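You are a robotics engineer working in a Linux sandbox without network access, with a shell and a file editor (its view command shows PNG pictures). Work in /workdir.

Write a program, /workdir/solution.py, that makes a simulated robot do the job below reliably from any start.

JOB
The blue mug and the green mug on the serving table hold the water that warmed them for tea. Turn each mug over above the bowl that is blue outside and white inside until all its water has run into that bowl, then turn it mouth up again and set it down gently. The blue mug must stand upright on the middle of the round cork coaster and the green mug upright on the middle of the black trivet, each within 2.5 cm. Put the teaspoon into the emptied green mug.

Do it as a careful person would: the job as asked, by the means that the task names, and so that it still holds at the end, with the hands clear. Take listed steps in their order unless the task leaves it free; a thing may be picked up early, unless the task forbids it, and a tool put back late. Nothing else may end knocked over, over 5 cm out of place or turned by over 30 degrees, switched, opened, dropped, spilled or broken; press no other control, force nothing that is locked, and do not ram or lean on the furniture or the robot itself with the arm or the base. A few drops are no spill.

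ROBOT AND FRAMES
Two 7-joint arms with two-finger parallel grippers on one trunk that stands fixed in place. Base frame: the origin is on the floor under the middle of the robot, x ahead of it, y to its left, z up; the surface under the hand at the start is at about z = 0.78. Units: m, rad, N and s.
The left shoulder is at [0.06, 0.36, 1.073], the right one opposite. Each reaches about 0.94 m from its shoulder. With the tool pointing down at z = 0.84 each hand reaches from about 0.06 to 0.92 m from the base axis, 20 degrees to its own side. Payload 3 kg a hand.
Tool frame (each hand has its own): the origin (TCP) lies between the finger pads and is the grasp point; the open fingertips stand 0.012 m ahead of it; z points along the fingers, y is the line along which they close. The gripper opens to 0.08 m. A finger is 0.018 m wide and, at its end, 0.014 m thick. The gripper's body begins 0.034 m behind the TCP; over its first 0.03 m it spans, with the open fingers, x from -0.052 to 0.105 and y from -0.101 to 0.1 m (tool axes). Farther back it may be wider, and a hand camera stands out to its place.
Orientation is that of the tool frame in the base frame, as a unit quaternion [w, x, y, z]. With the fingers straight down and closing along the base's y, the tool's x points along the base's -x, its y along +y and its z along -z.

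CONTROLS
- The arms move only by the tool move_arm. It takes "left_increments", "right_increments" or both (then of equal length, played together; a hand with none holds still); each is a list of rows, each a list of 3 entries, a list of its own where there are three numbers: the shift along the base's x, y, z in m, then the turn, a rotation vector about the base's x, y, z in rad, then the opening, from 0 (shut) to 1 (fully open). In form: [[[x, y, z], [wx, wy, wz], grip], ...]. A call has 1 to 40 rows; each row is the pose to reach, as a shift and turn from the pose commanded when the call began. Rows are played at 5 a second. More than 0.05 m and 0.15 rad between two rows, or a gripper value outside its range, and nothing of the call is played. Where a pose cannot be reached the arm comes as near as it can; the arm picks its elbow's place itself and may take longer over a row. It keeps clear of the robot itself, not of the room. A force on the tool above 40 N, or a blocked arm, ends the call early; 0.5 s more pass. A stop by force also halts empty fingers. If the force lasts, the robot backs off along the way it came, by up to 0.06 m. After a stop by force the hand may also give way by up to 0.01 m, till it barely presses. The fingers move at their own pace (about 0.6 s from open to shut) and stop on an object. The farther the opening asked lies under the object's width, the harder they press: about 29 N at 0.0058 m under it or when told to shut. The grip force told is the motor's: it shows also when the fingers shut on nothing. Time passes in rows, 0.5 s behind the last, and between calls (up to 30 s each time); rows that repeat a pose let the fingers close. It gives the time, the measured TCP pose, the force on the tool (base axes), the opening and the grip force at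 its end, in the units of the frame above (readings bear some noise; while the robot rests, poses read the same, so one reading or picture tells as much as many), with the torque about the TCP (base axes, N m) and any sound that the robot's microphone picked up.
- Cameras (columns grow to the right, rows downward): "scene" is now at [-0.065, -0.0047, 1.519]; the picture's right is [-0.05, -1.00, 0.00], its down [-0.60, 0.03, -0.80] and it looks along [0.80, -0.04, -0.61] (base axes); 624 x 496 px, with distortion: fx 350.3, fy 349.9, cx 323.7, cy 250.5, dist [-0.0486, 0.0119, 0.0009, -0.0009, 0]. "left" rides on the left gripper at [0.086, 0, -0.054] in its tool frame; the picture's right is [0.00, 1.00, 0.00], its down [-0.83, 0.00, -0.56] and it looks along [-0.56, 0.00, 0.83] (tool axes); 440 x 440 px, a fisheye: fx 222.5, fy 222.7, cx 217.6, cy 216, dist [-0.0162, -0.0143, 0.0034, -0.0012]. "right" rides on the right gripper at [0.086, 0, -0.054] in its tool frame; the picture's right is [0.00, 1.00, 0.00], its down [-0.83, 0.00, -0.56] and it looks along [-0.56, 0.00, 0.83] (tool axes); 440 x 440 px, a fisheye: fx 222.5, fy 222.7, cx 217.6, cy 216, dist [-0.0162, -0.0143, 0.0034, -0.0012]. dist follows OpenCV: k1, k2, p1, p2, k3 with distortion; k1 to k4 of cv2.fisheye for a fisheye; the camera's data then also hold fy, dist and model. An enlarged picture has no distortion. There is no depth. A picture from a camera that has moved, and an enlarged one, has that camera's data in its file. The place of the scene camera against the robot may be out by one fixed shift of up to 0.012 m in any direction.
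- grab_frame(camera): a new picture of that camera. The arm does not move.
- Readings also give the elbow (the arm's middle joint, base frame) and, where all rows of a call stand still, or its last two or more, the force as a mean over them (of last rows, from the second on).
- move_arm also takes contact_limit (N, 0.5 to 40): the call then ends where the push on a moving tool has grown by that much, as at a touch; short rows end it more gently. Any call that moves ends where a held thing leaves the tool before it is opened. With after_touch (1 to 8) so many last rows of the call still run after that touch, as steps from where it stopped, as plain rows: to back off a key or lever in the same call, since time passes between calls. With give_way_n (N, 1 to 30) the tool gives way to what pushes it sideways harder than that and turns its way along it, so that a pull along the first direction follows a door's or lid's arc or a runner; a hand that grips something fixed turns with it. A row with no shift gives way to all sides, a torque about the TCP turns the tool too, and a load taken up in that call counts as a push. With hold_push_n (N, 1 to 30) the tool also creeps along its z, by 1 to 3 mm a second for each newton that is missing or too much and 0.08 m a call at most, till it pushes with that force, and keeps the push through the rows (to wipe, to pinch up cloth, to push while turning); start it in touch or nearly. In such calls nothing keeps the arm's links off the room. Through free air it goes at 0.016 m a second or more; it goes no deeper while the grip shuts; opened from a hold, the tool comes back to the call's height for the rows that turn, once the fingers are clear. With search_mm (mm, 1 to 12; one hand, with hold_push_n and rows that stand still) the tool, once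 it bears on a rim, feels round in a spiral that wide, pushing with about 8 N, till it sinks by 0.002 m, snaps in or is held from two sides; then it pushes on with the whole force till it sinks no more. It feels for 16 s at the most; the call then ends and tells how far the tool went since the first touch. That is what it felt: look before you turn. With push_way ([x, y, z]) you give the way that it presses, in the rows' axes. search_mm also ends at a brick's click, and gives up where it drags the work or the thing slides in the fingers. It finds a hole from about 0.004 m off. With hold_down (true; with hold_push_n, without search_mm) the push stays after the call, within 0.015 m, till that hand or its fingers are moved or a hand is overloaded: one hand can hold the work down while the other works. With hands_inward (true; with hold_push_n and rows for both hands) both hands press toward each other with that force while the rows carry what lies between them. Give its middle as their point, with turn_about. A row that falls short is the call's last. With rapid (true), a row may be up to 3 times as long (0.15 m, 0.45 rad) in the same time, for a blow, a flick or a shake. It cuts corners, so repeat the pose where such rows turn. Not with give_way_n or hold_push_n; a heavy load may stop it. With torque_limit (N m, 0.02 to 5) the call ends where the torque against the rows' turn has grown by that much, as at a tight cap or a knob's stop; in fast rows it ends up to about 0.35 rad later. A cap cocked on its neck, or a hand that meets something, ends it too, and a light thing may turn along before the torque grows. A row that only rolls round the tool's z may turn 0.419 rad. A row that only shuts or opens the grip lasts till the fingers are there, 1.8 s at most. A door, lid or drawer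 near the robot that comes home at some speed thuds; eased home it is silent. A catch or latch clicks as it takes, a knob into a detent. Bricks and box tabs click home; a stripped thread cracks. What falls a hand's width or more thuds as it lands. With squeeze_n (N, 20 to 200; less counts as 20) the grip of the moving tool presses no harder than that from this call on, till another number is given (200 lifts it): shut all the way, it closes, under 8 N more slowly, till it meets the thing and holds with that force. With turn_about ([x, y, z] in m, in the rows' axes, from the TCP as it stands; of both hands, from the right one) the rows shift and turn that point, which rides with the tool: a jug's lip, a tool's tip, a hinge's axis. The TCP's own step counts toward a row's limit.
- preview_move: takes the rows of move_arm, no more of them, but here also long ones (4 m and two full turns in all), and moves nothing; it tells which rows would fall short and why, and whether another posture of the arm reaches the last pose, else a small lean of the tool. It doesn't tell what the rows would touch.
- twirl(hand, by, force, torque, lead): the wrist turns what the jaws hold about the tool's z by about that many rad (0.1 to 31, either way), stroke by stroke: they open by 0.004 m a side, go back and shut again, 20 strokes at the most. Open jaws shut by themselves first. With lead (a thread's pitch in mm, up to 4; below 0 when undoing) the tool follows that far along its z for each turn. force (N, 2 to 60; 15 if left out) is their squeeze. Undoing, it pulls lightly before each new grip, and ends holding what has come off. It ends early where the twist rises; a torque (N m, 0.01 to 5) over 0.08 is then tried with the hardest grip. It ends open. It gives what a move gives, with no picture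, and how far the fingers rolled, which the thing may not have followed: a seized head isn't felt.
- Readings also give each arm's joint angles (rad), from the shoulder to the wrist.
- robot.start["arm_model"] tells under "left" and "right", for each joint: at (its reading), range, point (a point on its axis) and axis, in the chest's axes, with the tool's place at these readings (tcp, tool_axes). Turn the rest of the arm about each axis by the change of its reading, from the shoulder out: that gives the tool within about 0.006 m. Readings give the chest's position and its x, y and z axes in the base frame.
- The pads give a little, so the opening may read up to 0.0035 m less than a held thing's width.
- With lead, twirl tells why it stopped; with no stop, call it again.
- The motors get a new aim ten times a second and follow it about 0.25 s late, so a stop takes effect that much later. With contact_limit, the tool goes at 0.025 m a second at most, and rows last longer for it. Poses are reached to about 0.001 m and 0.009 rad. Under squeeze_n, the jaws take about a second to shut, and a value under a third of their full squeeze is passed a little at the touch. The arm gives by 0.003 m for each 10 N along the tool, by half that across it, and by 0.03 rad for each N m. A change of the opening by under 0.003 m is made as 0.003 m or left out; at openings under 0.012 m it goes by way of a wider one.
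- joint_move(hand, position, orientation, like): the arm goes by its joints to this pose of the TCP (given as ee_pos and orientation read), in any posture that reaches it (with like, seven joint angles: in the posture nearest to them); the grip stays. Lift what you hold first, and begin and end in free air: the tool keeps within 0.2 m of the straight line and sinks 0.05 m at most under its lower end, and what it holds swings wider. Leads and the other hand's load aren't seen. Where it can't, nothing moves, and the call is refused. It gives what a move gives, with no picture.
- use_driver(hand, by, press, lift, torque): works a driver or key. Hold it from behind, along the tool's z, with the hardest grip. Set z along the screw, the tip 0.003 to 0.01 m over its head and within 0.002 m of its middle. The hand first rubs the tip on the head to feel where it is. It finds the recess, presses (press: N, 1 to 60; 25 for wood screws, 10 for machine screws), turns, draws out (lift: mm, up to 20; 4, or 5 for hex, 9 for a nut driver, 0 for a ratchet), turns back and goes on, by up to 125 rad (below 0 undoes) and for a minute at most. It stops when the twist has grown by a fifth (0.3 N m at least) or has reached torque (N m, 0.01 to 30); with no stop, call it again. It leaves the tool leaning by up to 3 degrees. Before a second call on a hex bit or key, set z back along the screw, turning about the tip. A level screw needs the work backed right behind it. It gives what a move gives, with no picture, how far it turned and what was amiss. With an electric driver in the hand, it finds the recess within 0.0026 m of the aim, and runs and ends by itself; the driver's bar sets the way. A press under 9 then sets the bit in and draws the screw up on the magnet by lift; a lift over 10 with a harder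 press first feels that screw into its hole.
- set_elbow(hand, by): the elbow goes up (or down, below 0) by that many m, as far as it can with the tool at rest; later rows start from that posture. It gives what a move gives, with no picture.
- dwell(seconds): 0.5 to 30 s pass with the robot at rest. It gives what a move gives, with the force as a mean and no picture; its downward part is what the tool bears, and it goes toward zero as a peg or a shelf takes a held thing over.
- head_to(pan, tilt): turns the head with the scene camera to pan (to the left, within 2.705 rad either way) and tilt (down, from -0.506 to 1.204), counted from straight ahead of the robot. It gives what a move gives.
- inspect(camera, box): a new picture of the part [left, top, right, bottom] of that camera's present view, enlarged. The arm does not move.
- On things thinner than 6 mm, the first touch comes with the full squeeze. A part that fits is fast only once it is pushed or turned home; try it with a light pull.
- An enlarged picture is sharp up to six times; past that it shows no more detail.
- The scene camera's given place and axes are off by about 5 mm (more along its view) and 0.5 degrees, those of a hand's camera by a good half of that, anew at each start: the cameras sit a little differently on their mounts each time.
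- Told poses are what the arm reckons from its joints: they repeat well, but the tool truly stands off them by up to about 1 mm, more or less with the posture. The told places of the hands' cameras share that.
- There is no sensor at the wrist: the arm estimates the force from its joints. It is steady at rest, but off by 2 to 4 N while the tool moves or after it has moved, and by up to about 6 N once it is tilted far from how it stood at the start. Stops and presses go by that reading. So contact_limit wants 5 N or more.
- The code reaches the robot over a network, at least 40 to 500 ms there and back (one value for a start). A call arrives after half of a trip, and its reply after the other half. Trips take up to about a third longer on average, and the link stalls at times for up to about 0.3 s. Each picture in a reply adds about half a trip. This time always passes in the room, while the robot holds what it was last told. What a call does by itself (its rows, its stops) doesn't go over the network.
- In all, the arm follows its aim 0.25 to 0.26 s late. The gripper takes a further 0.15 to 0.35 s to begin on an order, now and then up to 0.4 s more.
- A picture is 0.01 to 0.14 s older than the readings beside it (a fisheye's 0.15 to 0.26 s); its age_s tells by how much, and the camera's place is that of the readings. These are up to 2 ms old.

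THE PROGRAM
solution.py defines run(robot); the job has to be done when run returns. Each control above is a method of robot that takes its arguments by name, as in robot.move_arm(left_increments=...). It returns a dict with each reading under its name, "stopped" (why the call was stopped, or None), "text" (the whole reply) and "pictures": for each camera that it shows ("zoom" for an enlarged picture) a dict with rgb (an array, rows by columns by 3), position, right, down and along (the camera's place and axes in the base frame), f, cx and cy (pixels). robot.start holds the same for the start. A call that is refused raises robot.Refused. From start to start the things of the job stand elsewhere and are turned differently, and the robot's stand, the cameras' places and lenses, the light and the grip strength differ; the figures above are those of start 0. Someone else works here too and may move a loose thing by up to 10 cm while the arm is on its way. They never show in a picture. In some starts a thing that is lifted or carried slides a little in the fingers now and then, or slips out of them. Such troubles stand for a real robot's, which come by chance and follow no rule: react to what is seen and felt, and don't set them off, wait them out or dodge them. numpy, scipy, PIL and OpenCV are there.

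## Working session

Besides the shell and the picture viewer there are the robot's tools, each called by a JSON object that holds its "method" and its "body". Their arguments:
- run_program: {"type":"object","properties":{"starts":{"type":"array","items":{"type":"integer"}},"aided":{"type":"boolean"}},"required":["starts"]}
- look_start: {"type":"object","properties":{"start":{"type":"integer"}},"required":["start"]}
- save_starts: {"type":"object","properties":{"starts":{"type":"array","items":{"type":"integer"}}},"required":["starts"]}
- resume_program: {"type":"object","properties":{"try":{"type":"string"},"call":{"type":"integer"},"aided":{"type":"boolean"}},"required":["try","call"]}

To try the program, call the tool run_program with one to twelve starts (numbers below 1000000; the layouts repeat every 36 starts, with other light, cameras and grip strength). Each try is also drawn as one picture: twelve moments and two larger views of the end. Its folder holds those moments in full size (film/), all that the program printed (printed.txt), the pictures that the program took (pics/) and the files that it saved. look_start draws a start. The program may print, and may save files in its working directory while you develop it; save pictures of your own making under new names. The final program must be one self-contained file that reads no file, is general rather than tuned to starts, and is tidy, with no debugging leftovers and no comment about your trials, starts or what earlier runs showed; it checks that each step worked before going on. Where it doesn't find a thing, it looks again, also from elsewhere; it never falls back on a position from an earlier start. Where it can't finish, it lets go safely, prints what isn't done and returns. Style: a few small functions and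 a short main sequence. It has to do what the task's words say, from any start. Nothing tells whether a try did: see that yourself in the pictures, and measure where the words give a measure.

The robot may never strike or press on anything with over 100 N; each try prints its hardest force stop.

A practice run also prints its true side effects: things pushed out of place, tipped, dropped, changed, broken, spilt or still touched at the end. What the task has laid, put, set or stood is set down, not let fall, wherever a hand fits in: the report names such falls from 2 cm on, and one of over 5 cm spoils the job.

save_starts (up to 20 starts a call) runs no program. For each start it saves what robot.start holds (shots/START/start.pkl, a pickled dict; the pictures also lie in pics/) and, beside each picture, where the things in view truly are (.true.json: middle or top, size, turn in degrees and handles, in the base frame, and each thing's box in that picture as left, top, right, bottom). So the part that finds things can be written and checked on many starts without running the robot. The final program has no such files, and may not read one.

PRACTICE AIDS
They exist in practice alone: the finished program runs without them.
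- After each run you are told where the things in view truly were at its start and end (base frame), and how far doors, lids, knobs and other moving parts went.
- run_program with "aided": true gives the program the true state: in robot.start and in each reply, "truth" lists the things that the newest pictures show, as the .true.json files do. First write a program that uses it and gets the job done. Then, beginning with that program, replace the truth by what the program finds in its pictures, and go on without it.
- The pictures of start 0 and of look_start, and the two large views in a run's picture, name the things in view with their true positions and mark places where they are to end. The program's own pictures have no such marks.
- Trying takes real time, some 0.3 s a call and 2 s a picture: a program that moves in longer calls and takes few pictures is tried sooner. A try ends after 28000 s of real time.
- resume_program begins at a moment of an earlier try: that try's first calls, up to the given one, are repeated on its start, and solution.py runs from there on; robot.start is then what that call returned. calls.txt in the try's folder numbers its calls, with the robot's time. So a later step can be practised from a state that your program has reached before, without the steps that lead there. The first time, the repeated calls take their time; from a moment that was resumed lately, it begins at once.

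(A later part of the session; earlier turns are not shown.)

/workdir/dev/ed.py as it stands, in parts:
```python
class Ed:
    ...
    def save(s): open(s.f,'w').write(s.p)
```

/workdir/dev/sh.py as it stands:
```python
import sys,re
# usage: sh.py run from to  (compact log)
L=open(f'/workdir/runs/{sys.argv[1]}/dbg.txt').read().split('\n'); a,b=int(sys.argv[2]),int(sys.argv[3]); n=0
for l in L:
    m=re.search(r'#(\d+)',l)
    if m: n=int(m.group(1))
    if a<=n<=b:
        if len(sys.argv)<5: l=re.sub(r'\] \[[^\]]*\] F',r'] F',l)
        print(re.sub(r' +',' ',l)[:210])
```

```bash
cd /workdir/dev; python3 sh.py 023_start9 0 999 | head -150
```

```text
 #1 4s joint l 0 [0.6 0.6 1.08] F [-1.6 0.1 0.4] op 0.0799 0.1 
 #2 9s joint r 0 [ 0.6 -0.6 1.08] F [ 2. -1.5 -0.6] op 0.0799 0.0 
 #7 find coaster 0.86 [0.684 0.419 0.78 ] h 0 err [10.3 6.9 -3. ] yaw 94.0 tilt 0 z [0.78, 0.786]
 #7 find trivet 0.31 [0.885 0.138 0.78 ] h 0 err [191.8 580.6 -9. ] yaw -36.0 tilt 0 z [0.78, 0.798]
 #7 find trivet 0.87 [ 0.697 -0.436 0.78 ] h 0 err [ 4.1 6.9 -9. ] yaw -36.0 tilt 0 z [0.78, 0.798]
 #7 find bowl 0.92 [0.866 0.152 0.78 ] h 0 err [ 11.1 8.1 -34. ] yaw 174.0 tilt 0 z [0.78, 0.848]
 #7 find bowl 0.90 [0.866 0.152 0.78 ] h 0 err [ 11.4 8.1 -34. ] yaw 174.0 tilt 0 z [0.78, 0.848]
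 #7 find blue mug 0.98 [0.97 0.355 0.78 ] h 0 err [ 11.7 8.4 -47. ] yaw 180.0 tilt 0 z [0.78, 0.875]
 #7 find green mug 0.81 [ 0.774 -0.156 0.78 ] h 0 err [ 12.4 8.3 -47. ] yaw 180.0 tilt 0 z [0.78, 0.875]
 #7 find green mug 0.81 [ 0.774 -0.156 0.78 ] h 0 err [ 12.3 8.5 -47. ] yaw 180.0 tilt 0 z [0.78, 0.875]
 #7 find teaspoon 0.31 [0.95 0.326 0.78 ] h 156 err [305. 386. -7.] yaw 85.0 tilt 0 z [0.78, 0.794]
 #7 find teaspoon 0.76 [ 0.654 -0.05 0.78 ] h 84 err [ 9. 10. -7.] yaw 85.0 tilt 0 z [0.78, 0.794]
 #7 find teaspoon 0.38 [ 0.594 -0.584 0.78 ] h -92 err [ -51. -524. -7.] yaw 85.0 tilt 0 z [0.78, 0.794]
SURVEY unseen [] ['blue mug 292', 'green mug 291']
 plan room 0.26 cost -0.22 [-0.715 0.603 0.328 0.225 1.607 2.816 0.307 2.692 0.002]
 #8 32s joint l 0 [0.7 0.356 1.08 ] F [-1.7 -0.2 -1. ] op 0.0799 0.1 
 #9 36s move_ l 9 [0.856 0.355 0.969] F [-2.6 -0.5 -0.3] op 0.0439 0.0 
 #10 find blue mug 0.91 [0.959 0.346 0.78 ] h 0 err [ 1.4 -1.4 -47. ] yaw 180.0 tilt 0 z [0.78, 0.875]
 look blue mug off 14.3 heading 0.1
 #11 38s move_ l 9 [0.856 0.345 0.858] F [-1.7 -0.1 -0.3] op 0.0439 0.0 
 #12 find blue mug 0.80 [0.96 0.346 0.78 ] h 0 err [ 1.8 -1.3 -47. ] yaw 180.0 tilt 0 z [0.78, 0.875]
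 look blue mug off 0.4 heading -0.1
 #13 42s move_ l 12 [0.89 0.346 0.835] F [-1.5 -0.4 -0.6] op 0.0439 0.0 
 #14 44s move_ l 4 [0.89 0.346 0.835] F [-1.9 -0.4 -0.5] op 0.0139 43.6 
 #15 47s move_ l 12 [0.89 0.346 0.944] F [-1.8 -0.2 -4.8] op 0.0139 44.1 
 #16 held blue mug [-5.827 1.525 91.272] dip 35.8 tilt 1 h -0 err [ 2.6 -1.8 -0.7] yaw 180.0 tilt 0 z [0.889, 0.984]
 #17 51s move_ l 11 [0.796 0.194 0.942] F [-1.4 0.2 -5.6] op 0.0139 43.9 
 plan room 0.34 cost -0.23 [-0.636 0.529 -0.01 1.173 2.75 0.477 2.665 0. ]
 #18 56s joint l 0 [0.796 0.194 0.942] F [-1.7 -0.3 -3.8] op 0.0139 44.7 
 #19 57s joint l 0 [0.796 0.194 0.942] F [-1.3 0.9 -3.6] op 0.0139 44.3 
 #20 60s move_ l 11 [0.8 0.205 0.951] F [-3.7 -0.2 -4.2] op 0.0139 44.2 
 #21 held blue mug [-5.567 1.135 91.354] dip 36.0 tilt 19 h 3 err [ 2.8 -1.6 -1.8] yaw -177.0 tilt 19 z [0.886, 1.003]
 #21 find bowl 0.61 [0.855 0.142 0.78 ] h 0 err [ -0.3 -2.1 -34. ] yaw 174.0 tilt 0 z [0.78, 0.848]
 look bowl off 15.3 heading 0.0
 #22 66s move_ l 22 [0.806 0.213 0.969] F [-3.2 0.4 -4.7] op 0.0139 44.2 
 #23 71s move_ l 22 [0.785 0.138 0.988] F [-4.7 1.2 -5.2] op 0.0139 44.3 
 #25 79s move_ l 26 [0.788 0.17 0.943] F [-1.6 0.3 -3.1] op 0.0139 44.0 
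 #26 held blue mug [-5.952 1.028 89.386] dip 35.0 tilt 1 h 15 err [ 1.8 -1. -1.9] yaw -165.0 tilt 2 z [0.885, 0.984]
 plan room 0.35 cost 0.04 [0.008 0.363]
 #27 82s move_ l 7 [0.698 0.274 0.951] F [-1.4 -0.4 -3.4] op 0.0139 44.1 
 #28 held blue mug [-7.105 1.566 89.441] dip 34.9 tilt 0 h 26 err [ 1.8 -1.1 -1.6] yaw -154.0 tilt 1 z [0.895, 0.991]
 #28 find coaster 0.28 [0.672 0.411 0.78 ] h 0 err [-1.6 -0.8 -3. ] yaw 94.0 tilt 0 z [0.78, 0.786]
 #28 find coaster 0.28 [0.672 0.411 0.78 ] h 0 err [-1.6 -0.8 -3. ] yaw 94.0 tilt 0 z [0.78, 0.786]
PRINT Trying to empty the blue mug and stand it on the coaster: the coaster is not where it was.
 #29 87s move_ l 17 [0.89 0.347 0.857] F [-2.9 0.6 -3. ] op 0.0139 43.7 
 #30 88s move_ l 4 [0.89 0.347 0.847] F [-1.9 0.6 -3.8] op 0.0139 44.1 
 #31 91s move_ l 17 [0.891 0.347 0.835] F [-2.3 0.4 -0.9] op 0.0139 43.9 STOP stopped in row 10 (left hand): the force on the tool changed by as much as was asked; the commanded pose now lies on the row's line,
 #32 93s move_ l 4 [0.891 0.347 0.835] F [-1.8 -0.4 -0.3] op 0.0439 0.0 
 #33 95s move_ l 7 [0.841 0.348 0.869] F [-1.8 0.3 -0.3] op 0.0439 0.1 
 #34 96s move_ l 4 [0.842 0.347 0.869] F [-1.8 0.3 -0.4] op 0.0439 0.0 
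 #35 98s move_ l 7 [0.793 0.347 0.903] F [-1.4 0.1 0.2] op 0.0439 0.1 
 #36 101s move_ l 9 [0.7 0.348 1.08 ] F [-2.4 -0.2 -0.3] op 0.0439 0.0 
 #37 103s joint l 0 [0.6 0.6 1.08] F [-1. 0.3 -1.1] op 0.0439 0.1 
 #42 find coaster 0.86 [0.684 0.419 0.78 ] h 0 err [10.3 6.9 -3. ] yaw 94.0 tilt 0 z [0.78, 0.786]
 #42 find trivet 0.31 [0.885 0.138 0.78 ] h 0 err [192. 580.6 -9. ] yaw -36.0 tilt 0 z [0.78, 0.798]
 #42 find trivet 0.36 [0.886 0.136 0.78 ] h 0 err [193.1 579.1 -9. ] yaw -36.0 tilt 0 z [0.78, 0.798]
 #42 find trivet 0.87 [ 0.697 -0.436 0.78 ] h 0 err [ 4.2 6.9 -9. ] yaw -36.0 tilt 0 z [0.78, 0.798]
 #42 find bowl 0.92 [0.866 0.152 0.78 ] h 0 err [ 11.2 8.1 -34. ] yaw 174.0 tilt 0 z [0.78, 0.848]
 #42 find bowl 0.91 [0.867 0.152 0.78 ] h 0 err [ 11.5 8.1 -34. ] yaw 174.0 tilt 0 z [0.78, 0.848]
 #42 find blue mug 0.99 [0.971 0.356 0.78 ] h 0 err [ 11.5 7.9 -47. ] yaw 180.0 tilt 0 z [0.78, 0.875]
 #42 find green mug 0.81 [ 0.774 -0.156 0.78 ] h 0 err [ 12.4 8.3 -47. ] yaw 180.0 tilt 0 z [0.78, 0.875]
 #42 find green mug 0.81 [ 0.774 -0.156 0.78 ] h 0 err [ 12.4 8.5 -47. ] yaw 180.0 tilt 0 z [0.78, 0.875]
 #42 find teaspoon 0.30 [0.952 0.328 0.78 ] h 156 err [307. 388. -7.] yaw 85.0 tilt 0 z [0.78, 0.794]
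 #42 find teaspoon 0.76 [ 0.654 -0.05 0.78 ] h 84 err [ 9. 10. -7.] yaw 85.0 tilt 0 z [0.78, 0.794]
 #42 find teaspoon 0.36 [ 0.596 -0.58 0.78 ] h -92 err [ -49. -520. -7.] yaw 85.0 tilt 0 z [0.78, 0.794]
SURVEY unseen [] ['blue mug 293', 'green mug 291']
 plan room 0.31 cost 0.06 [ 0.012 0.797 -0.011]
 #43 122s joint l 0 [0.701 0.356 1.08 ] F [-1.4 -0.1 0.3] op 0.0439 0.0 
 #44 124s move_ l 9 [0.856 0.356 0.969] F [-2. 0. -1.2] op 0.0439 0.1 
 #45 find blue mug 0.91 [0.96 0.346 0.78 ] h 0 err [ 1.3 -1.9 -47. ] yaw 180.0 tilt 0 z [0.78, 0.875]
 look blue mug off 14.1 heading -0.5
 #46 127s move_ l 8 [0.863 0.347 0.864] F [-0.7 0.3 -0.4] op 0.0439 0.2 
 #47 find blue mug 0.87 [0.96 0.346 0.78 ] h 0 err [ 1.2 -2.3 -47. ] yaw 180.0 tilt 0 z [0.78, 0.875]
 look blue mug off 0.4 heading -0.6
 #48 130s move_ l 11 [0.89 0.346 0.835] F [-1. 1.2 -0.3] op 0.0439 0.1 
 #49 132s move_ l 4 [0.89 0.347 0.835] F [-0.4 0.6 -0.6] op 0.0139 43.9 
 #50 135s move_ l 12 [0.89 0.346 0.945] F [-0.7 0.7 -3.4] op 0.0139 43.7 
 #51 held blue mug [13.158 0.698 90.887] dip 47.3 tilt 2 h -1 err [ 2.7 -1.9 -1.1] yaw 180.0 tilt 0 z [0.89, 0.986]
 plan room 0.35 cost 0.01 [0.095 0.005]
 #52 139s move_ l 10 [0.681 0.284 0.952] F [-1.2 1.3 -3.7] op 0.0139 43.8 
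 #53 held blue mug [12.39 0.157 90.178] dip 46.6 tilt 1 h 5 err [ 1.9 -1.4 -1.3] yaw -174.0 tilt 1 z [0.894, 0.992]
 #53 find coaster 0.27 [0.673 0.412 0.78 ] h 0 err [-1.4 -0.5 -3. ] yaw 94.0 tilt 0 z [0.78, 0.786]
 #53 find coaster 0.27 [0.673 0.412 0.78 ] h 0 err [-1.4 -0.5 -3. ] yaw 94.0 tilt 0 z [0.78, 0.786]
PRINT Trying to empty the blue mug and stand it on the coaster: the coaster is not where it was.
 #54 143s move_ l 17 [0.89 0.346 0.857] F [-1.7 -0.1 -2.4] op 0.0139 43.6 
 #55 145s move_ l 4 [0.889 0.347 0.847] F [-0.7 0.1 -3.4] op 0.0139 44.9 
 #56 147s move_ l 17 [0.889 0.347 0.842] F [-1.6 -0.4 -2. ] op 0.0139 43.7 STOP stopped in row 6 (left hand): the force on the tool changed by as much as was asked; the commanded pose now lies on the row's line
 #57 148s move_ l 4 [0.889 0.347 0.842] F [-0.6 -0.5 -0.5] op 0.0439 0.0 
 #58 151s move_ l 7 [0.848 0.347 0.886] F [ 0.1 -0.3 -0.6] op 0.0439 0.1 
 #59 152s move_ l 4 [0.849 0.347 0.886] F [ 0. -0.3 -0.6] op 0.0439 0.0 
 #60 154s move_ l 7 [0.807 0.348 0.93 ] F [-1.7 -0.2 -1.4] op 0.0439 0.1 
 #61 157s move_ l 9 [0.7 0.348 1.079] F [-0.7 0.8 -0.3] op 0.0439 0.0 
 #62 159s joint l 0 [0.601 0.599 1.08 ] F [-0.7 0.5 -0.5] op 0.0439 0.0 
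 #67 find coaster 0.86 [0.684 0.419 0.78 ] h 0 err [10.3 6.9 -3. ] yaw 94.0 tilt 0 z [0.78, 0.786]
 #67 find trivet 0.32 [0.885 0.137 0.78 ] h 0 err [192.1 580.1 -9. ] yaw -36.0 tilt 0 z [0.78, 0.798]
 #67 find trivet 0.35 [0.886 0.136 0.78 ] h 0 err [193. 579.1 -9. ] yaw -36.0 tilt 0 z [0.78, 0.798]
 #67 find trivet 0.87 [ 0.697 -0.436 0.78 ] h 0 err [ 4.2 6.9 -9. ] yaw -36.0 tilt 0 z [0.78, 0.798]
 #67 find bowl 0.92 [0.866 0.152 0.78 ] h 0 err [ 11.2 8.2 -34. ] yaw 174.0 tilt 0 z [0.78, 0.848]
 #67 find bowl 0.91 [0.866 0.152 0.78 ] h 0 err [ 11.5 8.1 -34. ] yaw 174.0 tilt 0 z [0.78, 0.848]
 #67 find blue mug 0.99 [0.966 0.355 0.78 ] h 0 err [ 11.4 8.5 -47. ] yaw 179.0 tilt 0 z [0.78, 0.875]
 #67 find green mug 0.81 [ 0.774 -0.156 0.78 ] h 0 err [ 12.4 8.3 -47. ] yaw 180.0 tilt 0 z [0.78, 0.875]
 #67 find green mug 0.81 [ 0.774 -0.156 0.78 ] h 0 err [ 12.4 8.5 -47. ] yaw 180.0 tilt 0 z [0.78, 0.875]
 #67 find teaspoon 0.31 [0.948 0.328 0.78 ] h 156 err [303. 388. -7.] yaw 85.0 tilt 0 z [0.78, 0.794]
 #67 find teaspoon 0.76 [ 0.654 -0.05 0.78 ] h 84 err [ 9. 10. -7.] yaw 85.0 tilt 0 z [0.78, 0.794]
 #67 find teaspoon 0.37 [ 0.596 -0.582 0.78 ] h -92 err [ -49. -522. -7.] yaw 85.0 tilt 0 z [0.78, 0.794]
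SURVEY unseen [] ['blue mug 289', 'green mug 291']
 plan room 0.31 cost 0.06 [-0.015 0.772 -0.03 ]
 #68 178s joint l 0 [0.7 0.358 1.079] F [-1.6 0.5 0.2] op 0.0439 0.1 
 #69 181s move_ l 9 [0.853 0.355 0.97 ] F [-2.3 0.4 0.2] op 0.0439 0.2 
 #70 find blue mug 0.90 [0.956 0.345 0.78 ] h 0 err [ 1.1 -1.2 -47. ] yaw 179.0 tilt 0 z [0.78, 0.875]
 look blue mug off 14.2 heading -0.9
 #71 183s move_ l 8 [0.857 0.347 0.863] F [-0.5 -0.2 0.1] op 0.0439 0.0 
 #72 find blue mug 0.90 [0.956 0.345 0.78 ] h 0 err [ 0.7 -1.7 -47. ] yaw 179.0 tilt 0 z [0.78, 0.875]
 look blue mug off 0.6 heading -1.3
 #73 186s move_ l 11 [0.886 0.347 0.835] F [-1.2 -1.2 -0.7] op 0.0439 0.1 
 #74 189s move_ l 4 [0.886 0.347 0.835] F [-1. -0.9 -0.7] op 0.0139 43.5 
 #75 192s move_ l 12 [0.885 0.347 0.945] F [-0.7 -0.4 -3.4] op 0.0139 43.3 
 #76 held blue mug [ 9.689 0.952 90.816] dip 45.2 tilt 1 h -1 err [ 2.4 -2.2 -0.6] yaw 179.0 tilt 0 z [0.89, 0.985]
 plan room 0.35 cost 0.00 [0.041 0.018]
 #77 196s move_ l 10 [0.678 0.283 0.952] F [-0.5 0. -3.7] op 0.0139 43.6 
 #78 held blue mug [ 9.423 0.42 90.94 ] dip 45.3 tilt 0 h 6 err [ 1.5 -1.8 -1.1] yaw -173.0 tilt 1 z [0.895, 0.992]
 #78 find coaster 0.29 [0.674 0.412 0.78 ] h 0 err [-0.2 -0.2 -3. ] yaw 94.0 tilt 0 z [0.78, 0.786]
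 #78 find coaster 0.29 [0.674 0.412 0.78 ] h 0 err [-0.2 -0.2 -3. ] yaw 94.0 tilt 0 z [0.78, 0.786]
 look coaster off 12.8 heading 0.0
 #79 200s move_ l 14 [0.603 0.405 0.864] F [-0.3 0.3 -3. ] op 0.0139 44.0 
 #80 held blue mug [ 8.197 1.118 89.409] dip 44.2 tilt 1 h 6 err [ 1.7 -2.2 -1.5] yaw -174.0 tilt 1 z [0.806, 0.903]
 #81 202s move_ l 4 [0.604 0.405 0.853] F [-1.6 -0.6 -3.7] op 0.0139 43.7 
 #82 204s move_ l 17 [0.604 0.406 0.841] F [-1.9 -0.8 -2.7] op 0.0139 43.9 STOP stopped in row 9 (left hand): the force on the tool changed by as much as was asked; the commanded pose now lies on the row's line
 #83 206s move_ l 4 [0.604 0.406 0.841] F [-1.9 -0.5 -1.1] op 0.0439 0.0 
 #84 208s move_ l 7 [0.56 0.401 0.882] F [-1.9 0.3 -0.4] op 0.0439 0.0 
 #85 211s move_ l 9 [0.561 0.401 1.08 ] F [-1.5 0.3 0.5] op 0.0439 0.1 
 #86 213s joint l 0 [0.6 0.6 1.081] F [-1.1 -0.7 -0.6] op 0.0439 0.0 
 #91 find coaster 0.38 [0.651 0.338 0.78 ] h 0 err [-22.6 -73.7 -3. ] yaw 94.0 tilt 0 z [0.78, 0.786]
 #91 find coaster 0.21 [0.653 0.416 0.78 ] h 0 err [-20.9 3.6 -3. ] yaw 94.0 tilt 0 z [0.78, 0.786]
 #91 find coaster 0.00 [0.644 0.382 0.78 ] h 0 err [-30.2 -30.2 -3. ] yaw 94.0 tilt 0 z [0.78, 0.786]
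 #91 find coaster 0.00 [0.644 0.382 0.78 ] h 0 err [-30.2 -30.2 -3. ] yaw 94.0 tilt 0 z [0.78, 0.786]
 #91 find trivet 0.33 [0.885 0.137 0.78 ] h 0 err [192.3 580.4 -9. ] yaw -36.0 tilt 0 z [0.78, 0.798]
 #91 find trivet 0.86 [ 0.697 -0.436 0.78 ] h 0 err [ 4.2 6.9 -9. ] yaw -36.0 tilt 0 z [0.78, 0.798]
 #91 find bowl 0.92 [0.866 0.152 0.78 ] h 0 err [ 11.2 8.1 -34. ] yaw 174.0 tilt 0 z [0.78, 0.848]
 #91 find bowl 0.91 [0.867 0.152 0.78 ] h 0 err [ 11.5 8.1 -34. ] yaw 174.0 tilt 0 z [0.78, 0.848]
 #91 find blue mug 0.69 [0.684 0.422 0.786] h 0 err [ 11.7 7.7 -47. ] yaw -174.0 tilt 0 z [0.786, 0.881]
 #91 find green mug 0.81 [ 0.774 -0.156 0.78 ] h 0 err [ 12.4 8.3 -47. ] yaw 180.0 tilt 0 z [0.78, 0.875]
 #91 find green mug 0.81 [ 0.774 -0.156 0.78 ] h 0 err [ 12.4 8.5 -47. ] yaw 180.0 tilt 0 z [0.78, 0.875]
 #91 find teaspoon 0.76 [ 0.654 -0.05 0.78 ] h 84 err [ 9. 10. -7.] yaw 85.0 tilt 0 z [0.78, 0.794]
 #91 find teaspoon 0.38 [ 0.596 -0.58 0.78 ] h -92 err [ -49. -520. -7.] yaw 85.0 tilt 0 z [0.78, 0.794]
 #92 226s joint l 0 [0.6 0.22 1.08] F [-1.1 0.3 -1.3] op 0.0439 0.1 
 #94 228s joint l 0 [0.6 0.601 1.08 ] F [-0.8 0.9 -1.3] op 0.0439 0.1 
 #94 find coaster 0.00 [0.648 0.414 0.78 ] h 0 err [-26.2 1.8 -3. ] yaw 94.0 tilt 0 z [0.78, 0.786]
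 #95 231s joint r 0 [ 0.6 -0.221 1.08 ] F [ 1.7 -1.7 -1. ] op 0.0799 0.0 
 #97 234s joint r 0 [ 0.6 -0.601 1.08 ] F [ 2.5 -0.5 -1.2] op 0.0799 0.0 
```

```bash
cd /workdir/dev; cat hr.sh; cat ht.py; ls ../runs/023_start9 ../runs/023_start9/pics | head -80
```

```text
export OMP_NUM_THREADS=1 OPENBLAS_NUM_THREADS=1; (python3 ht.py "$1" 0 > o1 2>&1 & python3 ht.py "$1" 1 > o2 2>&1; wait); cat o1 o2 | cut -c1-100 | awk -v n=${2:-40} 'NR<n || !/true/'; grep -c true o1 o2
import pickle,sys,time
exec(''.join(open('/workdir/dev/'+f).read() for f in ['p1_geo.py','p2_vision.py','p3_arm.py','p4_job.py']))
WIN=(.012,.007,.005); FS,TOL,LX,LZ,W=.002,.003,.004,.01,1; SL=(0,.016,.032); SW=(-.2,0,.2,.45,.7)
exec(sys.argv[1]); exec(open('hn.py').read())
np.set_printoptions(precision=1,suppress=True,linewidth=200)
S=pickle.load(open('held.pkl','rb')); S=[s for i,s in enumerate(S) if (s['odd'] and (':' in s['tag'] or i%2==0 or s['true'][1]>.06 and s['tag'][:3]=='025' or s['true'][2]<.2)) or i%25==0]
bad=lambda t:any(t.startswith(a) and t.endswith(c) and int(t.split('/')[2][:3])>=b for a,b,c in(('026_start14',227,'right.json'),('026_start23',76,'left.json'),('026_start5',339,'right.json'),('025_start11',0,'left.json'),('026_start17',470,'right.json')))
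S=[s for s in S if not bad(s['tag'])]
E=[];t0=time.time()
for s in S[int(sys.argv[2])::2]:
    v=View(s['pic'],s['tool'][:3,:3]@s['err'])
    z0=.04 if s['tag'][:3]=='025' else .055 if ':' in s['tag'] else min(s['true'][1],.063); prior=aim((-{.04:.066,.055:.069}.get(z0,.065),0,z0),0,s['true'][2]+.03 if ':' in s['tag'] else np.arcsin(-s['tool'][2,2]))
    Q,*q=find_held_mug(v,ROUND[s["name"]],s["tool"],prior); G=inv(Q)
    k=np.array([1e3,1e3,57.3]); got=np.array([-G[0,3],G[2,3],np.arcsin(-G[2,2])])*k; e=got-np.array(s['true'])*k; E.append([*e,*q])
    if np.abs(e).max()>5 or q[0]<.4: print(s['tag'],'true',np.array(s['true'])*k,'got',got,np.round(q[0]*100))
E=np.array(E); np.set_printoptions(precision=2); print(len(E),np.median(E,0),1.5*np.median(np.abs(E-np.median(E,0)),0),E.min(0),E.max(0),(time.time()-t0)/len(E),sep='\n')
../runs/023_start9:
calls.txt
dbg.txt
film
film.png
log.pkl
pics
printed.txt
solution.py

../runs/023_start9/pics:
000_left.json
000_left.png
000_right.json
000_right.png
000_scene.json
000_scene.png
005_scene.json
005_scene.png
006_zoom.json
006_zoom.png
007_zoom.json
007_zoom.png
008_zoom.json
008_zoom.png
012_left.json
012_left.png
015_left.json
015_left.png
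020_left.json
020_left.png
027_left.json
027_left.png
035_left.json
035_left.png
037_left.json
037_left.png
052_scene.json
052_scene.png
053_zoom.json
053_zoom.png
054_zoom.json
054_zoom.png
055_zoom.json
055_zoom.png
059_left.json
059_left.png
061_left.json
061_left.png
066_left.json
066_left.png
069_left.json
069_left.png
082_scene.json
082_scene.png
083_zoom.json
083_zoom.png
084_zoom.json
084_zoom.png
085_zoom.json
085_zoom.png
089_left.json
089_left.png
091_left.json
091_left.png
096_left.json
096_left.png
098_left.json
098_left.png
101_left.json
101_left.png
110_scene.json
110_scene.png
111_zoom.json
111_zoom.png
112_zoom.json
112_zoom.png
113_zoom.json
113_zoom.png
116_left.json
```

```bash
cd /workdir/runs/023_start9/pics; python3 -c "
from PIL import Image
ims=[Image.open(f).convert('RGB') for f in ['037_left.png','069_left.png','111_zoom.png']]
W=sum(i.width for i in ims);H=max(i.height for i in ims)
o=Image.new('RGB',(W,H));x=0
for i in ims:o.paste(i,(x,0));x+=i.width
o.save('/tmp/m.png')"; cd /workdir/dev; python3 sh.py 023_start9 98 999 | grep -v "find\|joint" | head -90
```

```text
SURVEY unseen ['coaster'] ['blue mug 14', 'green mug 291']
PRINT Trying to empty the blue mug and stand it on the coaster: the coaster is nowhere to be seen.
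SURVEY unseen ['coaster'] ['blue mug 14', 'green mug 291']
PRINT Trying to empty the blue mug and stand it on the coaster: the coaster is nowhere to be seen.
SURVEY unseen ['coaster'] ['blue mug 14', 'green mug 291']
 plan room 0.21 cost -0.18 [ 0.449 0.596 0.328 0.193 2.873 2.975 -0.11 2.312 0.001]
 #132 312s move_ r 6 [ 0.661 -0.156 0.969] F [ 1.1 -0.3 -2.1] op 0.0439 0.1 
 look green mug off 13.7 heading 0.0
 #134 315s move_ r 9 [ 0.66 -0.163 0.858] F [ 3.1 0.2 -1.2] op 0.0439 0.0 
 look green mug off 1.8 heading -0.5
 #136 318s move_ r 12 [ 0.695 -0.165 0.835] F [ 1.8 0.4 -0.8] op 0.0439 0.0 
 #137 320s move_ r 4 [ 0.695 -0.165 0.835] F [ 2.1 0.5 -0.8] op 0.0139 43.9 
 #138 323s move_ r 12 [ 0.695 -0.164 0.945] F [ 1.7 -0.7 -6.8] op 0.0139 43.6 
 #139 held green mug [-6.678 -1.221 89.278] dip 34.0 tilt 0 h -1 err [ 2.9 0.4 -0.4] yaw 180.0 tilt 1 z [0.889, 0.986]
 #140 328s move_ r 17 [0.79 0.128 0.94 ] F [ 1.2 0.7 -6.6] op 0.0139 44.4 
 plan room 0.23 cost -0.19 [ 1.261 0.281 0.431 2.527 3.084 -0.166 2.574 0.002]
 #145 338s move_ r 9 [0.771 0.148 0.953] F [ 1.3 1.2 -6.9] op 0.0139 44.0 
 #146 held green mug [-6.77 -0.878 89.262] dip 33.7 tilt 21 h 38 err [ 2. 1.8 -1.5] yaw -141.0 tilt 21 z [0.883, 1.005]
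 look bowl off 13.9 heading 0.0
 #147 344s move_ r 24 [0.776 0.157 0.961] F [ 4.2 1.9 -7.4] op 0.0139 43.9 
 #148 350s move_ r 23 [0.828 0.081 0.988] F [ 3.4 3.5 -9.4] op 0.0139 43.9 
 #150 359s move_ r 28 [0.775 0.121 0.94 ] F [ 3.4 1.6 -7.5] op 0.0139 44.0 
 #151 held green mug [-6.52 0.642 88.91 ] dip 34.1 tilt 0 h 48 err [ 1.1 1.5 -0.6] yaw -132.0 tilt 0 z [0.885, 0.981]
 plan room 0.18 cost 0.09 [-1.443 -0.143]
 #157 370s move_ r 17 [ 0.68 -0.297 0.951] F [-0.1 0.1 -4.2] op 0.0139 43.7 
 #158 held green mug [-8.626 0.083 90.21 ] dip 33.0 tilt 1 h -15 err [ 3. -0.6 -0.9] yaw 165.0 tilt 2 z [0.892, 0.991]
 look trivet off 6.2 heading 0.0
 #159 373s move_ r 13 [ 0.626 -0.421 0.875] F [ 1.9 -1.8 -1.9] op 0.0139 43.9 
 #160 held green mug [-9.218 0.983 89.466] dip 32.8 tilt 0 h -15 err [ 2.9 -1. -1.3] yaw 164.0 tilt 1 z [0.818, 0.915]
 #161 375s move_ r 4 [ 0.626 -0.422 0.864] F [ 1.2 -1. -4.2] op 0.0139 44.0 
 #162 377s move_ r 16 [ 0.626 -0.421 0.853] F [ 2. -0.7 -3.2] op 0.0139 43.7 STOP stopped in row 9 (right hand): the force on the tool changed by as much as was asked; the commanded pose now lies on the row's l
 #163 379s move_ r 4 [ 0.626 -0.421 0.853] F [ 2.3 -0.4 -3.5] op 0.0437 0.0 
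 #164 381s move_ r 7 [ 0.577 -0.408 0.885] F [ 2.5 -1.6 -0.3] op 0.0437 0.0 
 #165 384s move_ r 9 [ 0.577 -0.408 1.079] F [ 2.5 -0.4 -2.4] op 0.0437 0.1 
SURVEY unseen ['coaster'] ['blue mug 14', 'green mug 9']
 plan room 0.31 cost 0.07 [-0.124 -0.032 1.012 -0.56 -0.002 -4. 0.35 ]
 #182 425s move_ r 8 [ 0.643 -0.15 0.905] F [ 2.3 2.7 -0.9] op 0.0437 0.1 
 look teaspoon off 12.8 heading 84.0
 #184 428s move_ r 7 [ 0.641 -0.113 0.83 ] F [ 2.5 0.7 -1.1] op 0.0437 0.0 
 look teaspoon off 4.0 heading 84.0
 #186 432s move_ r 11 [ 0.643 -0.096 0.796] F [ 0.7 0.8 -0.5] op 0.0437 0.2 
 #187 434s move_ r 4 [ 0.643 -0.096 0.796] F [ 0.6 0.9 -0.5] op 0.0068 43.7 
 #188 438s move_ r 15 [ 0.643 -0.096 0.946] F [ 1.2 1.8 -2.6] op 0.0068 44.4 
 plan room 0.32 cost 0.02 [ 0.017 -4. 0.35 ]
 #189 444s move_ r 18 [ 0.644 -0.568 1.014] F [ 1.9 2.2 -1.6] op 0.0068 43.9 
 #190 held teaspoon [18.645 0. 30.477] dip 58.0 tilt 0 h 131 err [ 2.7 -2.2 -0.2] yaw 131.0 tilt 0 z [0.998, 1.012]
 look green mug off 16.0 heading -15.5
 #191 447s move_ r 13 [ 0.7 -0.449 1.027] F [ 0.9 -0.8 -1.1] op 0.0068 43.5 
 #192 453s move_ r 23 [ 0.699 -0.45 0.907] F [ 0.3 -1.1 -1.9] op 0.0068 44.2 
 #193 454s move_ r 4 [ 0.7 -0.449 0.908] F [ 1.1 -0.1 1.6] op 0.0409 0.6 STOP stopped in row 1 (right hand): the force on the tool passed its limit at 40 N (the readings are from after the stop); the commanded 
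 #194 456s move_ r 7 [ 0.676 -0.421 0.955] F [ 1.4 -0.4 -1. ] op 0.0439 0.1 
 #195 458s move_ r 7 [ 0.675 -0.421 1.08 ] F [ 0.9 -0.6 -1.1] op 0.0439 0.0 
 changed 0.14966666666666667
SURVEY unseen ['coaster', 'teaspoon'] ['blue mug 14', 'green mug 8']
PRINT Not done: empty the blue mug and stand it on the coaster.
```

View /tmp/m.png

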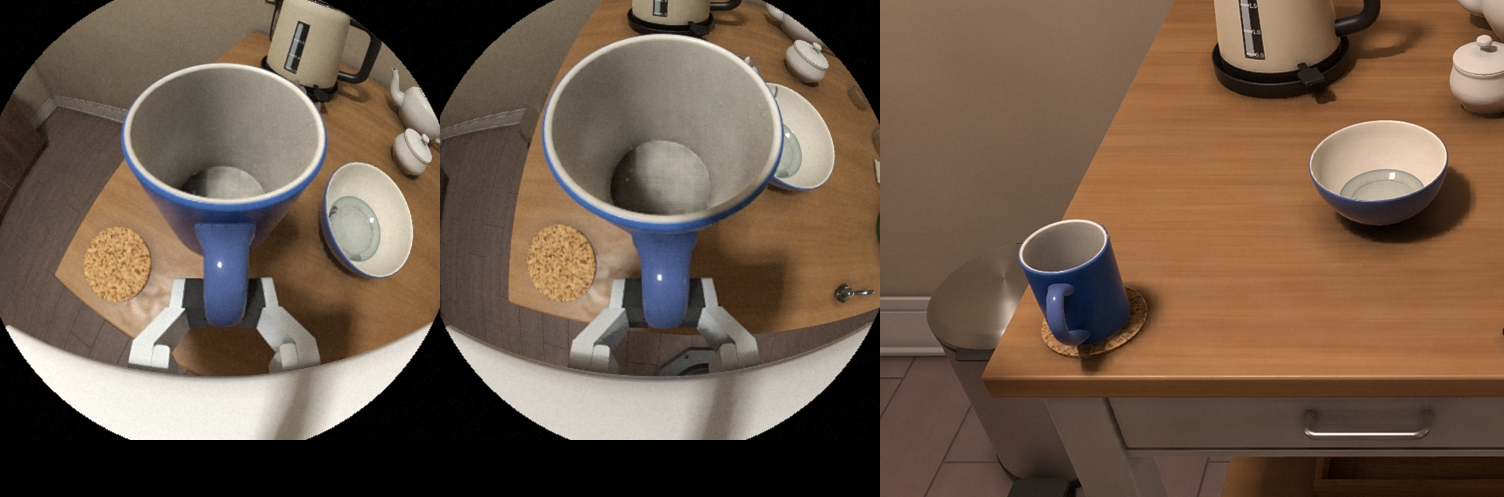

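```bash
cd /workdir/dev; cat ev.py | head -60; ls; grep -n "STOP" ../runs/0*/dbg.txt | grep "40 N" | cut -c1-260; sed -n 185,200p ../runs/023_start9/calls.txt | cut -c1-400
```

```text
import sys,glob,collections
n=collections.Counter(); ev=collections.defaultdict(list)
for run in sys.argv[1:]:
  for f in sorted(glob.glob(f'/workdir/runs/{run}_start*/ex.txt')):
    s=f.split('start')[1].split('/')[0]
    for l in open(f):
        w=l.split(); k=(w[2],w[3]); n[k]+=1
        if len(w)>10 or abs(int(w[7]))>4 or int(w[8])>4: ev[k].append(f"s{s}{w[0]}{w[1]} dip{w[4]} F{w[5]} dx{w[6]} dz{w[7]} t{w[8]} {' '.join(w[9:])}")
for k in n:
    print(k,n[k],'lifts'); print('  '+'\n  '.join(ev[k]))
build.sh
c1.py
c2.py
c3.py
c4.py
c5.py
c6.py
c7.py
c8.py
c9.py
dbg.py
e1.py
e2.py
e3.py
e4.py
e5.py
e6.py
ed.py
ev.py
ex1.py
ex2.py
ex3.py
exb.sh
held.pkl
hn.py
hr.sh
ht.py
hv.png
hv.py
hv2.py
k1.py
k2.py
k3.py
k4.py
k5.py
kin.py
layouts.pkl
lib0.py
m0.png
m1.png
m2.png
m3.png
mkset.py
mont.py
mp.py
o1
o2
p1_geo.py
p2_vision.py
p3_arm.py
p4_job.py
p4_old.py
padref.npy
r2.py
rect.py
s2.py
s3.py
s4.py
sh.py
sim.py
simall.sh
t1.py
t2.py
t5.py
truth.py
v.png
vis.py
vt.py
../runs/023_start9/dbg.txt:306:   #193 454s move_ r 4 [ 0.7   -0.449  0.908] [ 0.03  0.41 -0.17  2.06 -1.16  0.4   1.79] F [ 1.1 -0.1  1.6] op 0.0409 0.6 STOP stopped in row 1 (right hand): the force on the tool passed its limit at 40 N (the readings are from 
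185 428.1 s grab_frame
186 431.8 s move_arm
187 433.8 s move_arm
188 437.5 s move_arm
189 443.6 s move_arm
190 443.7 s grab_frame
191 447.1 s move_arm
192 452.9 s move_arm
193 454.1 s move_arm
194 456.1 s move_arm
195 458.2 s move_arm
196 463.3 s joint_move
197 464.5 s head_to
198 464.6 s grab_frame
199 464.9 s inspect
200 466.1 s head_to
```

```bash
cd /workdir/dev; grep -h "find coaster" ../runs/0{18,19,20,21,22,23}*/dbg.txt | awk '{print $4}' | sort | uniq -c | tr '\n' ' '; echo; grep -B1 "look coaster" ../runs/0{18,19,20,21,22,23}*/dbg.txt | grep find | cut -c1-140; grep -B1 "look trivet" ../runs/0{18,19,20,21,22,23}*/dbg.txt | grep find | cut -c1-140;  grep -B1 "look bowl" ../runs/0{18,19,20,21,22,23}*/dbg.txt | grep find | cut -c1-140
```

```text
     67 0.00       1 0.06       3 0.07       1 0.08       5 0.09       7 0.10       4 0.11       2 0.12       1 0.16       1 0.17       7 0.18       3 0.19       1 0.20       3 0.21       3 0.22       2 0.27       2 0.28       2 0.29       3 0.30      49 0.31      17 0.32      19 0.33       5 0.34      21 0.35       8 0.36       8 0.37       7 0.38      15 0.39      17 0.40      10 0.41       9 0.42       3 0.43       3 0.44       8 0.45      17 0.46      10 0.47       1 0.52       1 0.53       1 0.54       1 0.59       1 0.65       2 0.68       3 0.69       4 0.70       1 0.74       1 0.76       2 0.83      15 0.85       4 0.86       1 0.88       3 0.91       5 0.92       7 0.93      10 0.94       8 0.95       2 0.96 
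../runs/018_start1/dbg.txt- #28 find coaster 0.54 [0.664 0.142 0.78 ] h 0 err [ 0.3  1.  -3. ] yaw -94.0 tilt 0 z [0.78, 0.786]
../runs/018_start24/dbg.txt- #29 find coaster 0.52 [0.748 0.408 0.78 ] h 0 err [-0.5  1.8 -3. ] yaw -19.0 tilt 0 z [0.78, 0.786]
../runs/018_start3/dbg.txt- #32 find coaster 0.37 [0.598 0.323 0.78 ] h 0 err [-0.6  3.5 -3. ] yaw -106.0 tilt 0 z [0.78, 0.786]
../runs/018_start40/dbg.txt- #30 find coaster 0.65 [0.807 0.283 0.78 ] h 0 err [-0.4 -0.6 -3. ] yaw -138.0 tilt 0 z [0.78, 0.786]
../runs/023_start10/dbg.txt- #30 find coaster 0.41 [0.63  0.261 0.78 ] h 0 err [-0.3  0.6 -3. ] yaw -180.0 tilt 0 z [0.78, 0.786]
../runs/023_start21/dbg.txt- #32 find coaster 0.59 [0.678 0.359 0.78 ] h 0 err [ 0.1  2.6 -3. ] yaw 135.0 tilt 0 z [0.78, 0.786]
../runs/023_start6/dbg.txt- #29 find coaster 0.34 [0.722 0.402 0.78 ] h 0 err [ 0.7  2.5 -3. ] yaw -78.0 tilt 0 z [0.78, 0.786]
../runs/023_start7/dbg.txt- #39 find coaster 0.38 [0.614 0.241 0.78 ] h 0 err [ 0.2  0.8 -3. ] yaw 23.0 tilt 0 z [0.78, 0.786]
../runs/023_start9/dbg.txt- #78 find coaster 0.29 [0.674 0.412 0.78 ] h 0 err [-0.2 -0.2 -3. ] yaw 94.0 tilt 0 z [0.78, 0.786]
../runs/018_start1/dbg.txt- #61 find trivet 0.57 [ 0.66  -0.545  0.78 ] h 0 err [ 1.2 -0.  -9. ] yaw -101.0 tilt 0 z [0.78, 0.798]
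../runs/018_start24/dbg.txt- #61 find trivet 0.71 [ 0.68  -0.345  0.78 ] h 0 err [-0.1  0.6 -9. ] yaw 107.0 tilt 0 z [0.78, 0.798]
../runs/018_start3/dbg.txt- #69 find trivet 0.48 [ 0.66  -0.455  0.78 ] h 0 err [ 0.2  2.5 -9. ] yaw -109.0 tilt 0 z [0.78, 0.798]
../runs/018_start40/dbg.txt- #67 find trivet 0.63 [ 0.709 -0.549  0.78 ] h 0 err [-0.6  0.8 -9. ] yaw -26.0 tilt 0 z [0.78, 0.798]
../runs/023_start10/dbg.txt- #86 find trivet 0.54 [ 0.668 -0.346  0.78 ] h 0 err [-1.7  1.2 -9. ] yaw -2.0 tilt 0 z [0.78, 0.798]
../runs/023_start11/dbg.txt- #140 find trivet 0.62 [ 0.644 -0.43   0.78 ] h 0 err [ 0.9 -0.7 -9. ] yaw 175.0 tilt 0 z [0.78, 0.798]
../runs/023_start21/dbg.txt- #129 find trivet 0.71 [ 0.691 -0.362  0.78 ] h 0 err [-0.5 -1.9 -9. ] yaw -11.0 tilt 0 z [0.78, 0.798]
../runs/023_start6/dbg.txt- #61 find trivet 0.71 [ 0.684 -0.355  0.78 ] h 0 err [ 0.7 -1.8 -9. ] yaw 2.0 tilt 0 z [0.78, 0.798]
../runs/023_start7/dbg.txt- #78 find trivet 0.62 [ 0.655 -0.329  0.78 ] h 0 err [ 2.3  0.2 -9. ] yaw 71.0 tilt 0 z [0.78, 0.798]
../runs/023_start8/dbg.txt- #76 find trivet 0.61 [ 0.643 -0.299  0.78 ] h 0 err [ 1.6  1.6 -9. ] yaw -5.0 tilt 0 z [0.78, 0.798]
../runs/023_start9/dbg.txt- #158 find trivet 0.72 [ 0.694 -0.441  0.78 ] h 0 err [ 0.7  1.8 -9. ] yaw -36.0 tilt 0 z [0.78, 0.798]
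../runs/018_start1/dbg.txt- #21 find bowl 0.58 [0.855 0.028 0.78 ] h 0 err [ -1.4  -1.3 -34. ] yaw 68.0 tilt 0 z [0.78, 0.848]
../runs/018_start1/dbg.txt- #54 find bowl 0.55 [0.855 0.03  0.78 ] h 0 err [ -1.2   0.9 -34. ] yaw 68.0 tilt 0 z [0.78, 0.848]
../runs/018_start24/dbg.txt- #22 find bowl 0.61 [0.917 0.108 0.78 ] h 0 err [  0.2  -0.5 -34. ] yaw -179.0 tilt 0 z [0.78, 0.848]
../runs/018_start24/dbg.txt- #54 find bowl 0.55 [0.915 0.11  0.78 ] h 0 err [ -2.1   2.1 -34. ] yaw -179.0 tilt 0 z [0.78, 0.848]
../runs/018_start3/dbg.txt- #22 find bowl 0.47 [0.834 0.075 0.78 ] h 0 err [ -1.6  -0.6 -34. ] yaw -72.0 tilt 0 z [0.78, 0.848]
../runs/018_start3/dbg.txt- #25 find bowl 0.56 [0.834 0.076 0.78 ] h 0 err [ -1.8  -0.3 -34. ] yaw -72.0 tilt 0 z [0.78, 0.848]
../runs/018_start3/dbg.txt- #57 find bowl 0.61 [0.834 0.078 0.78 ] h 0 err [ -2.4   2.4 -34. ] yaw -72.0 tilt 0 z [0.78, 0.848]
../runs/018_start3/dbg.txt- #60 find bowl 0.53 [0.834 0.079 0.78 ] h 0 err [ -2.3   2.7 -34. ] yaw -72.0 tilt 0 z [0.78, 0.848]
../runs/018_start40/dbg.txt- #20 find bowl 0.62 [ 0.915 -0.07   0.78 ] h 0 err [ -1.2  -0.5 -34. ] yaw 90.0 tilt 0 z [0.78, 0.848]
../runs/018_start40/dbg.txt- #23 find bowl 0.62 [ 0.914 -0.071  0.78 ] h 0 err [ -1.6  -0.9 -34. ] yaw 90.0 tilt 0 z [0.78, 0.848]
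../runs/018_start40/dbg.txt- #57 find bowl 0.53 [ 0.916 -0.067  0.78 ] h 0 err [ -0.    2.5 -34. ] yaw 90.0 tilt 0 z [0.78, 0.848]
../runs/018_start40/dbg.txt- #60 find bowl 0.60 [ 0.916 -0.068  0.78 ] h 0 err [ -0.3   1.9 -34. ] yaw 90.0 tilt 0 z [0.78, 0.848]
../runs/023_start10/dbg.txt- #21 find bowl 0.50 [0.845 0.175 0.78 ] h 0 err [ -1.6  -2.1 -34. ] yaw -113.0 tilt 0 z [0.78, 0.848]
../runs/023_start10/dbg.txt- #56 find bowl 0.65 [0.844 0.178 0.78 ] h 0 err [ -2.6   0.6 -34. ] yaw -113.0 tilt 0 z [0.78, 0.848]
../runs/023_start11/dbg.txt- #102 find bowl 0.52 [0.749 0.206 0.78 ] h 0 err [ -1.4   0.8 -34. ] yaw -23.0 tilt 0 z [0.78, 0.848]
../runs/023_start21/dbg.txt- #21 find bowl 0.59 [0.915 0.083 0.78 ] h 0 err [ -0.5  -0.6 -34. ] yaw 173.0 tilt 0 z [0.78, 0.848]
../runs/023_start21/dbg.txt- #25 find bowl 0.57 [0.915 0.084 0.78 ] h 0 err [ -0.8  -0.1 -34. ] yaw 173.0 tilt 0 z [0.78, 0.848]
../runs/023_start21/dbg.txt- #119 find bowl 0.54 [0.914 0.085 0.78 ] h 0 err [ -2.5   0.9 -34. ] yaw 173.0 tilt 0 z [0.78, 0.848]
../runs/023_start21/dbg.txt- #122 find bowl 0.58 [0.913 0.085 0.78 ] h 0 err [ -2.6   1.4 -34. ] yaw 173.0 tilt 0 z [0.78, 0.848]
../runs/023_start5/dbg.txt- #128 find bowl 0.50 [0.694 0.193 0.78 ] h 0 err [  0.1  -2.  -34. ] yaw -113.0 tilt 0 z [0.78, 0.848]
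../runs/023_start6/dbg.txt- #22 find bowl 0.58 [0.86  0.092 0.78 ] h 0 err [  0.1  -0.3 -34. ] yaw 134.0 tilt 0 z [0.78, 0.848]
../runs/023_start6/dbg.txt- #54 find bowl 0.54 [0.859 0.093 0.78 ] h 0 err [ -0.8   1.1 -34. ] yaw 134.0 tilt 0 z [0.78, 0.848]
../runs/023_start7/dbg.txt- #23 find bowl 0.53 [ 0.869 -0.064  0.78 ] h 0 err [ -1.    0.6 -34. ] yaw -4.0 tilt 0 z [0.78, 0.848]
../runs/023_start7/dbg.txt- #27 find bowl 0.54 [ 0.87  -0.064  0.78 ] h 0 err [ -0.4   0.7 -34. ] yaw -4.0 tilt 0 z [0.78, 0.848]
../runs/023_start7/dbg.txt- #67 find bowl 0.58 [ 0.869 -0.063  0.78 ] h 0 err [ -0.6   2.3 -34. ] yaw -4.0 tilt 0 z [0.78, 0.848]
../runs/023_start7/dbg.txt- #71 find bowl 0.58 [ 0.87  -0.062  0.78 ] h 0 err [ -0.3   3.2 -34. ] yaw -4.0 tilt 0 z [0.78, 0.848]
../runs/023_start8/dbg.txt- #69 find bowl 0.43 [0.835 0.087 0.78 ] h 0 err [ -1.3   2.9 -34. ] yaw -36.0 tilt 0 z [0.78, 0.848]
../runs/023_start9/dbg.txt- #21 find bowl 0.61 [0.855 0.142 0.78 ] h 0 err [ -0.3  -2.1 -34. ] yaw 174.0 tilt 0 z [0.78, 0.848]
../runs/023_start9/dbg.txt- #146 find bowl 0.51 [0.855 0.143 0.78 ] h 0 err [  0.5  -0.6 -34. ] yaw 174.0 tilt 0 z [0.78, 0.848]grep: ../runs/019*/dbg.txt: No such file or directory
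grep: ../runs/020*/dbg.txt: No such file or directory
grep: ../runs/021*/dbg.txt: No such file or directory
grep: ../runs/022*/dbg.txt: No such file or directory
grep: ../runs/019*/dbg.txt: No such file or directory
grep: ../runs/020*/dbg.txt: No such file or directory
grep: ../runs/021*/dbg.txt: No such file or directory
grep: ../runs/022*/dbg.txt: No such file or directory
grep: ../runs/019*/dbg.txt: No such file or directory
grep: ../runs/020*/dbg.txt: No such file or directory
grep: ../runs/021*/dbg.txt: No such file or directory
grep: ../runs/022*/dbg.txt: No such file or directory
grep: ../runs/019*/dbg.txt: No such file or directory
grep: ../runs/020*/dbg.txt: No such file or directory
grep: ../runs/021*/dbg.txt: No such file or directory
grep: ../runs/022*/dbg.txt: No such file or directory
```

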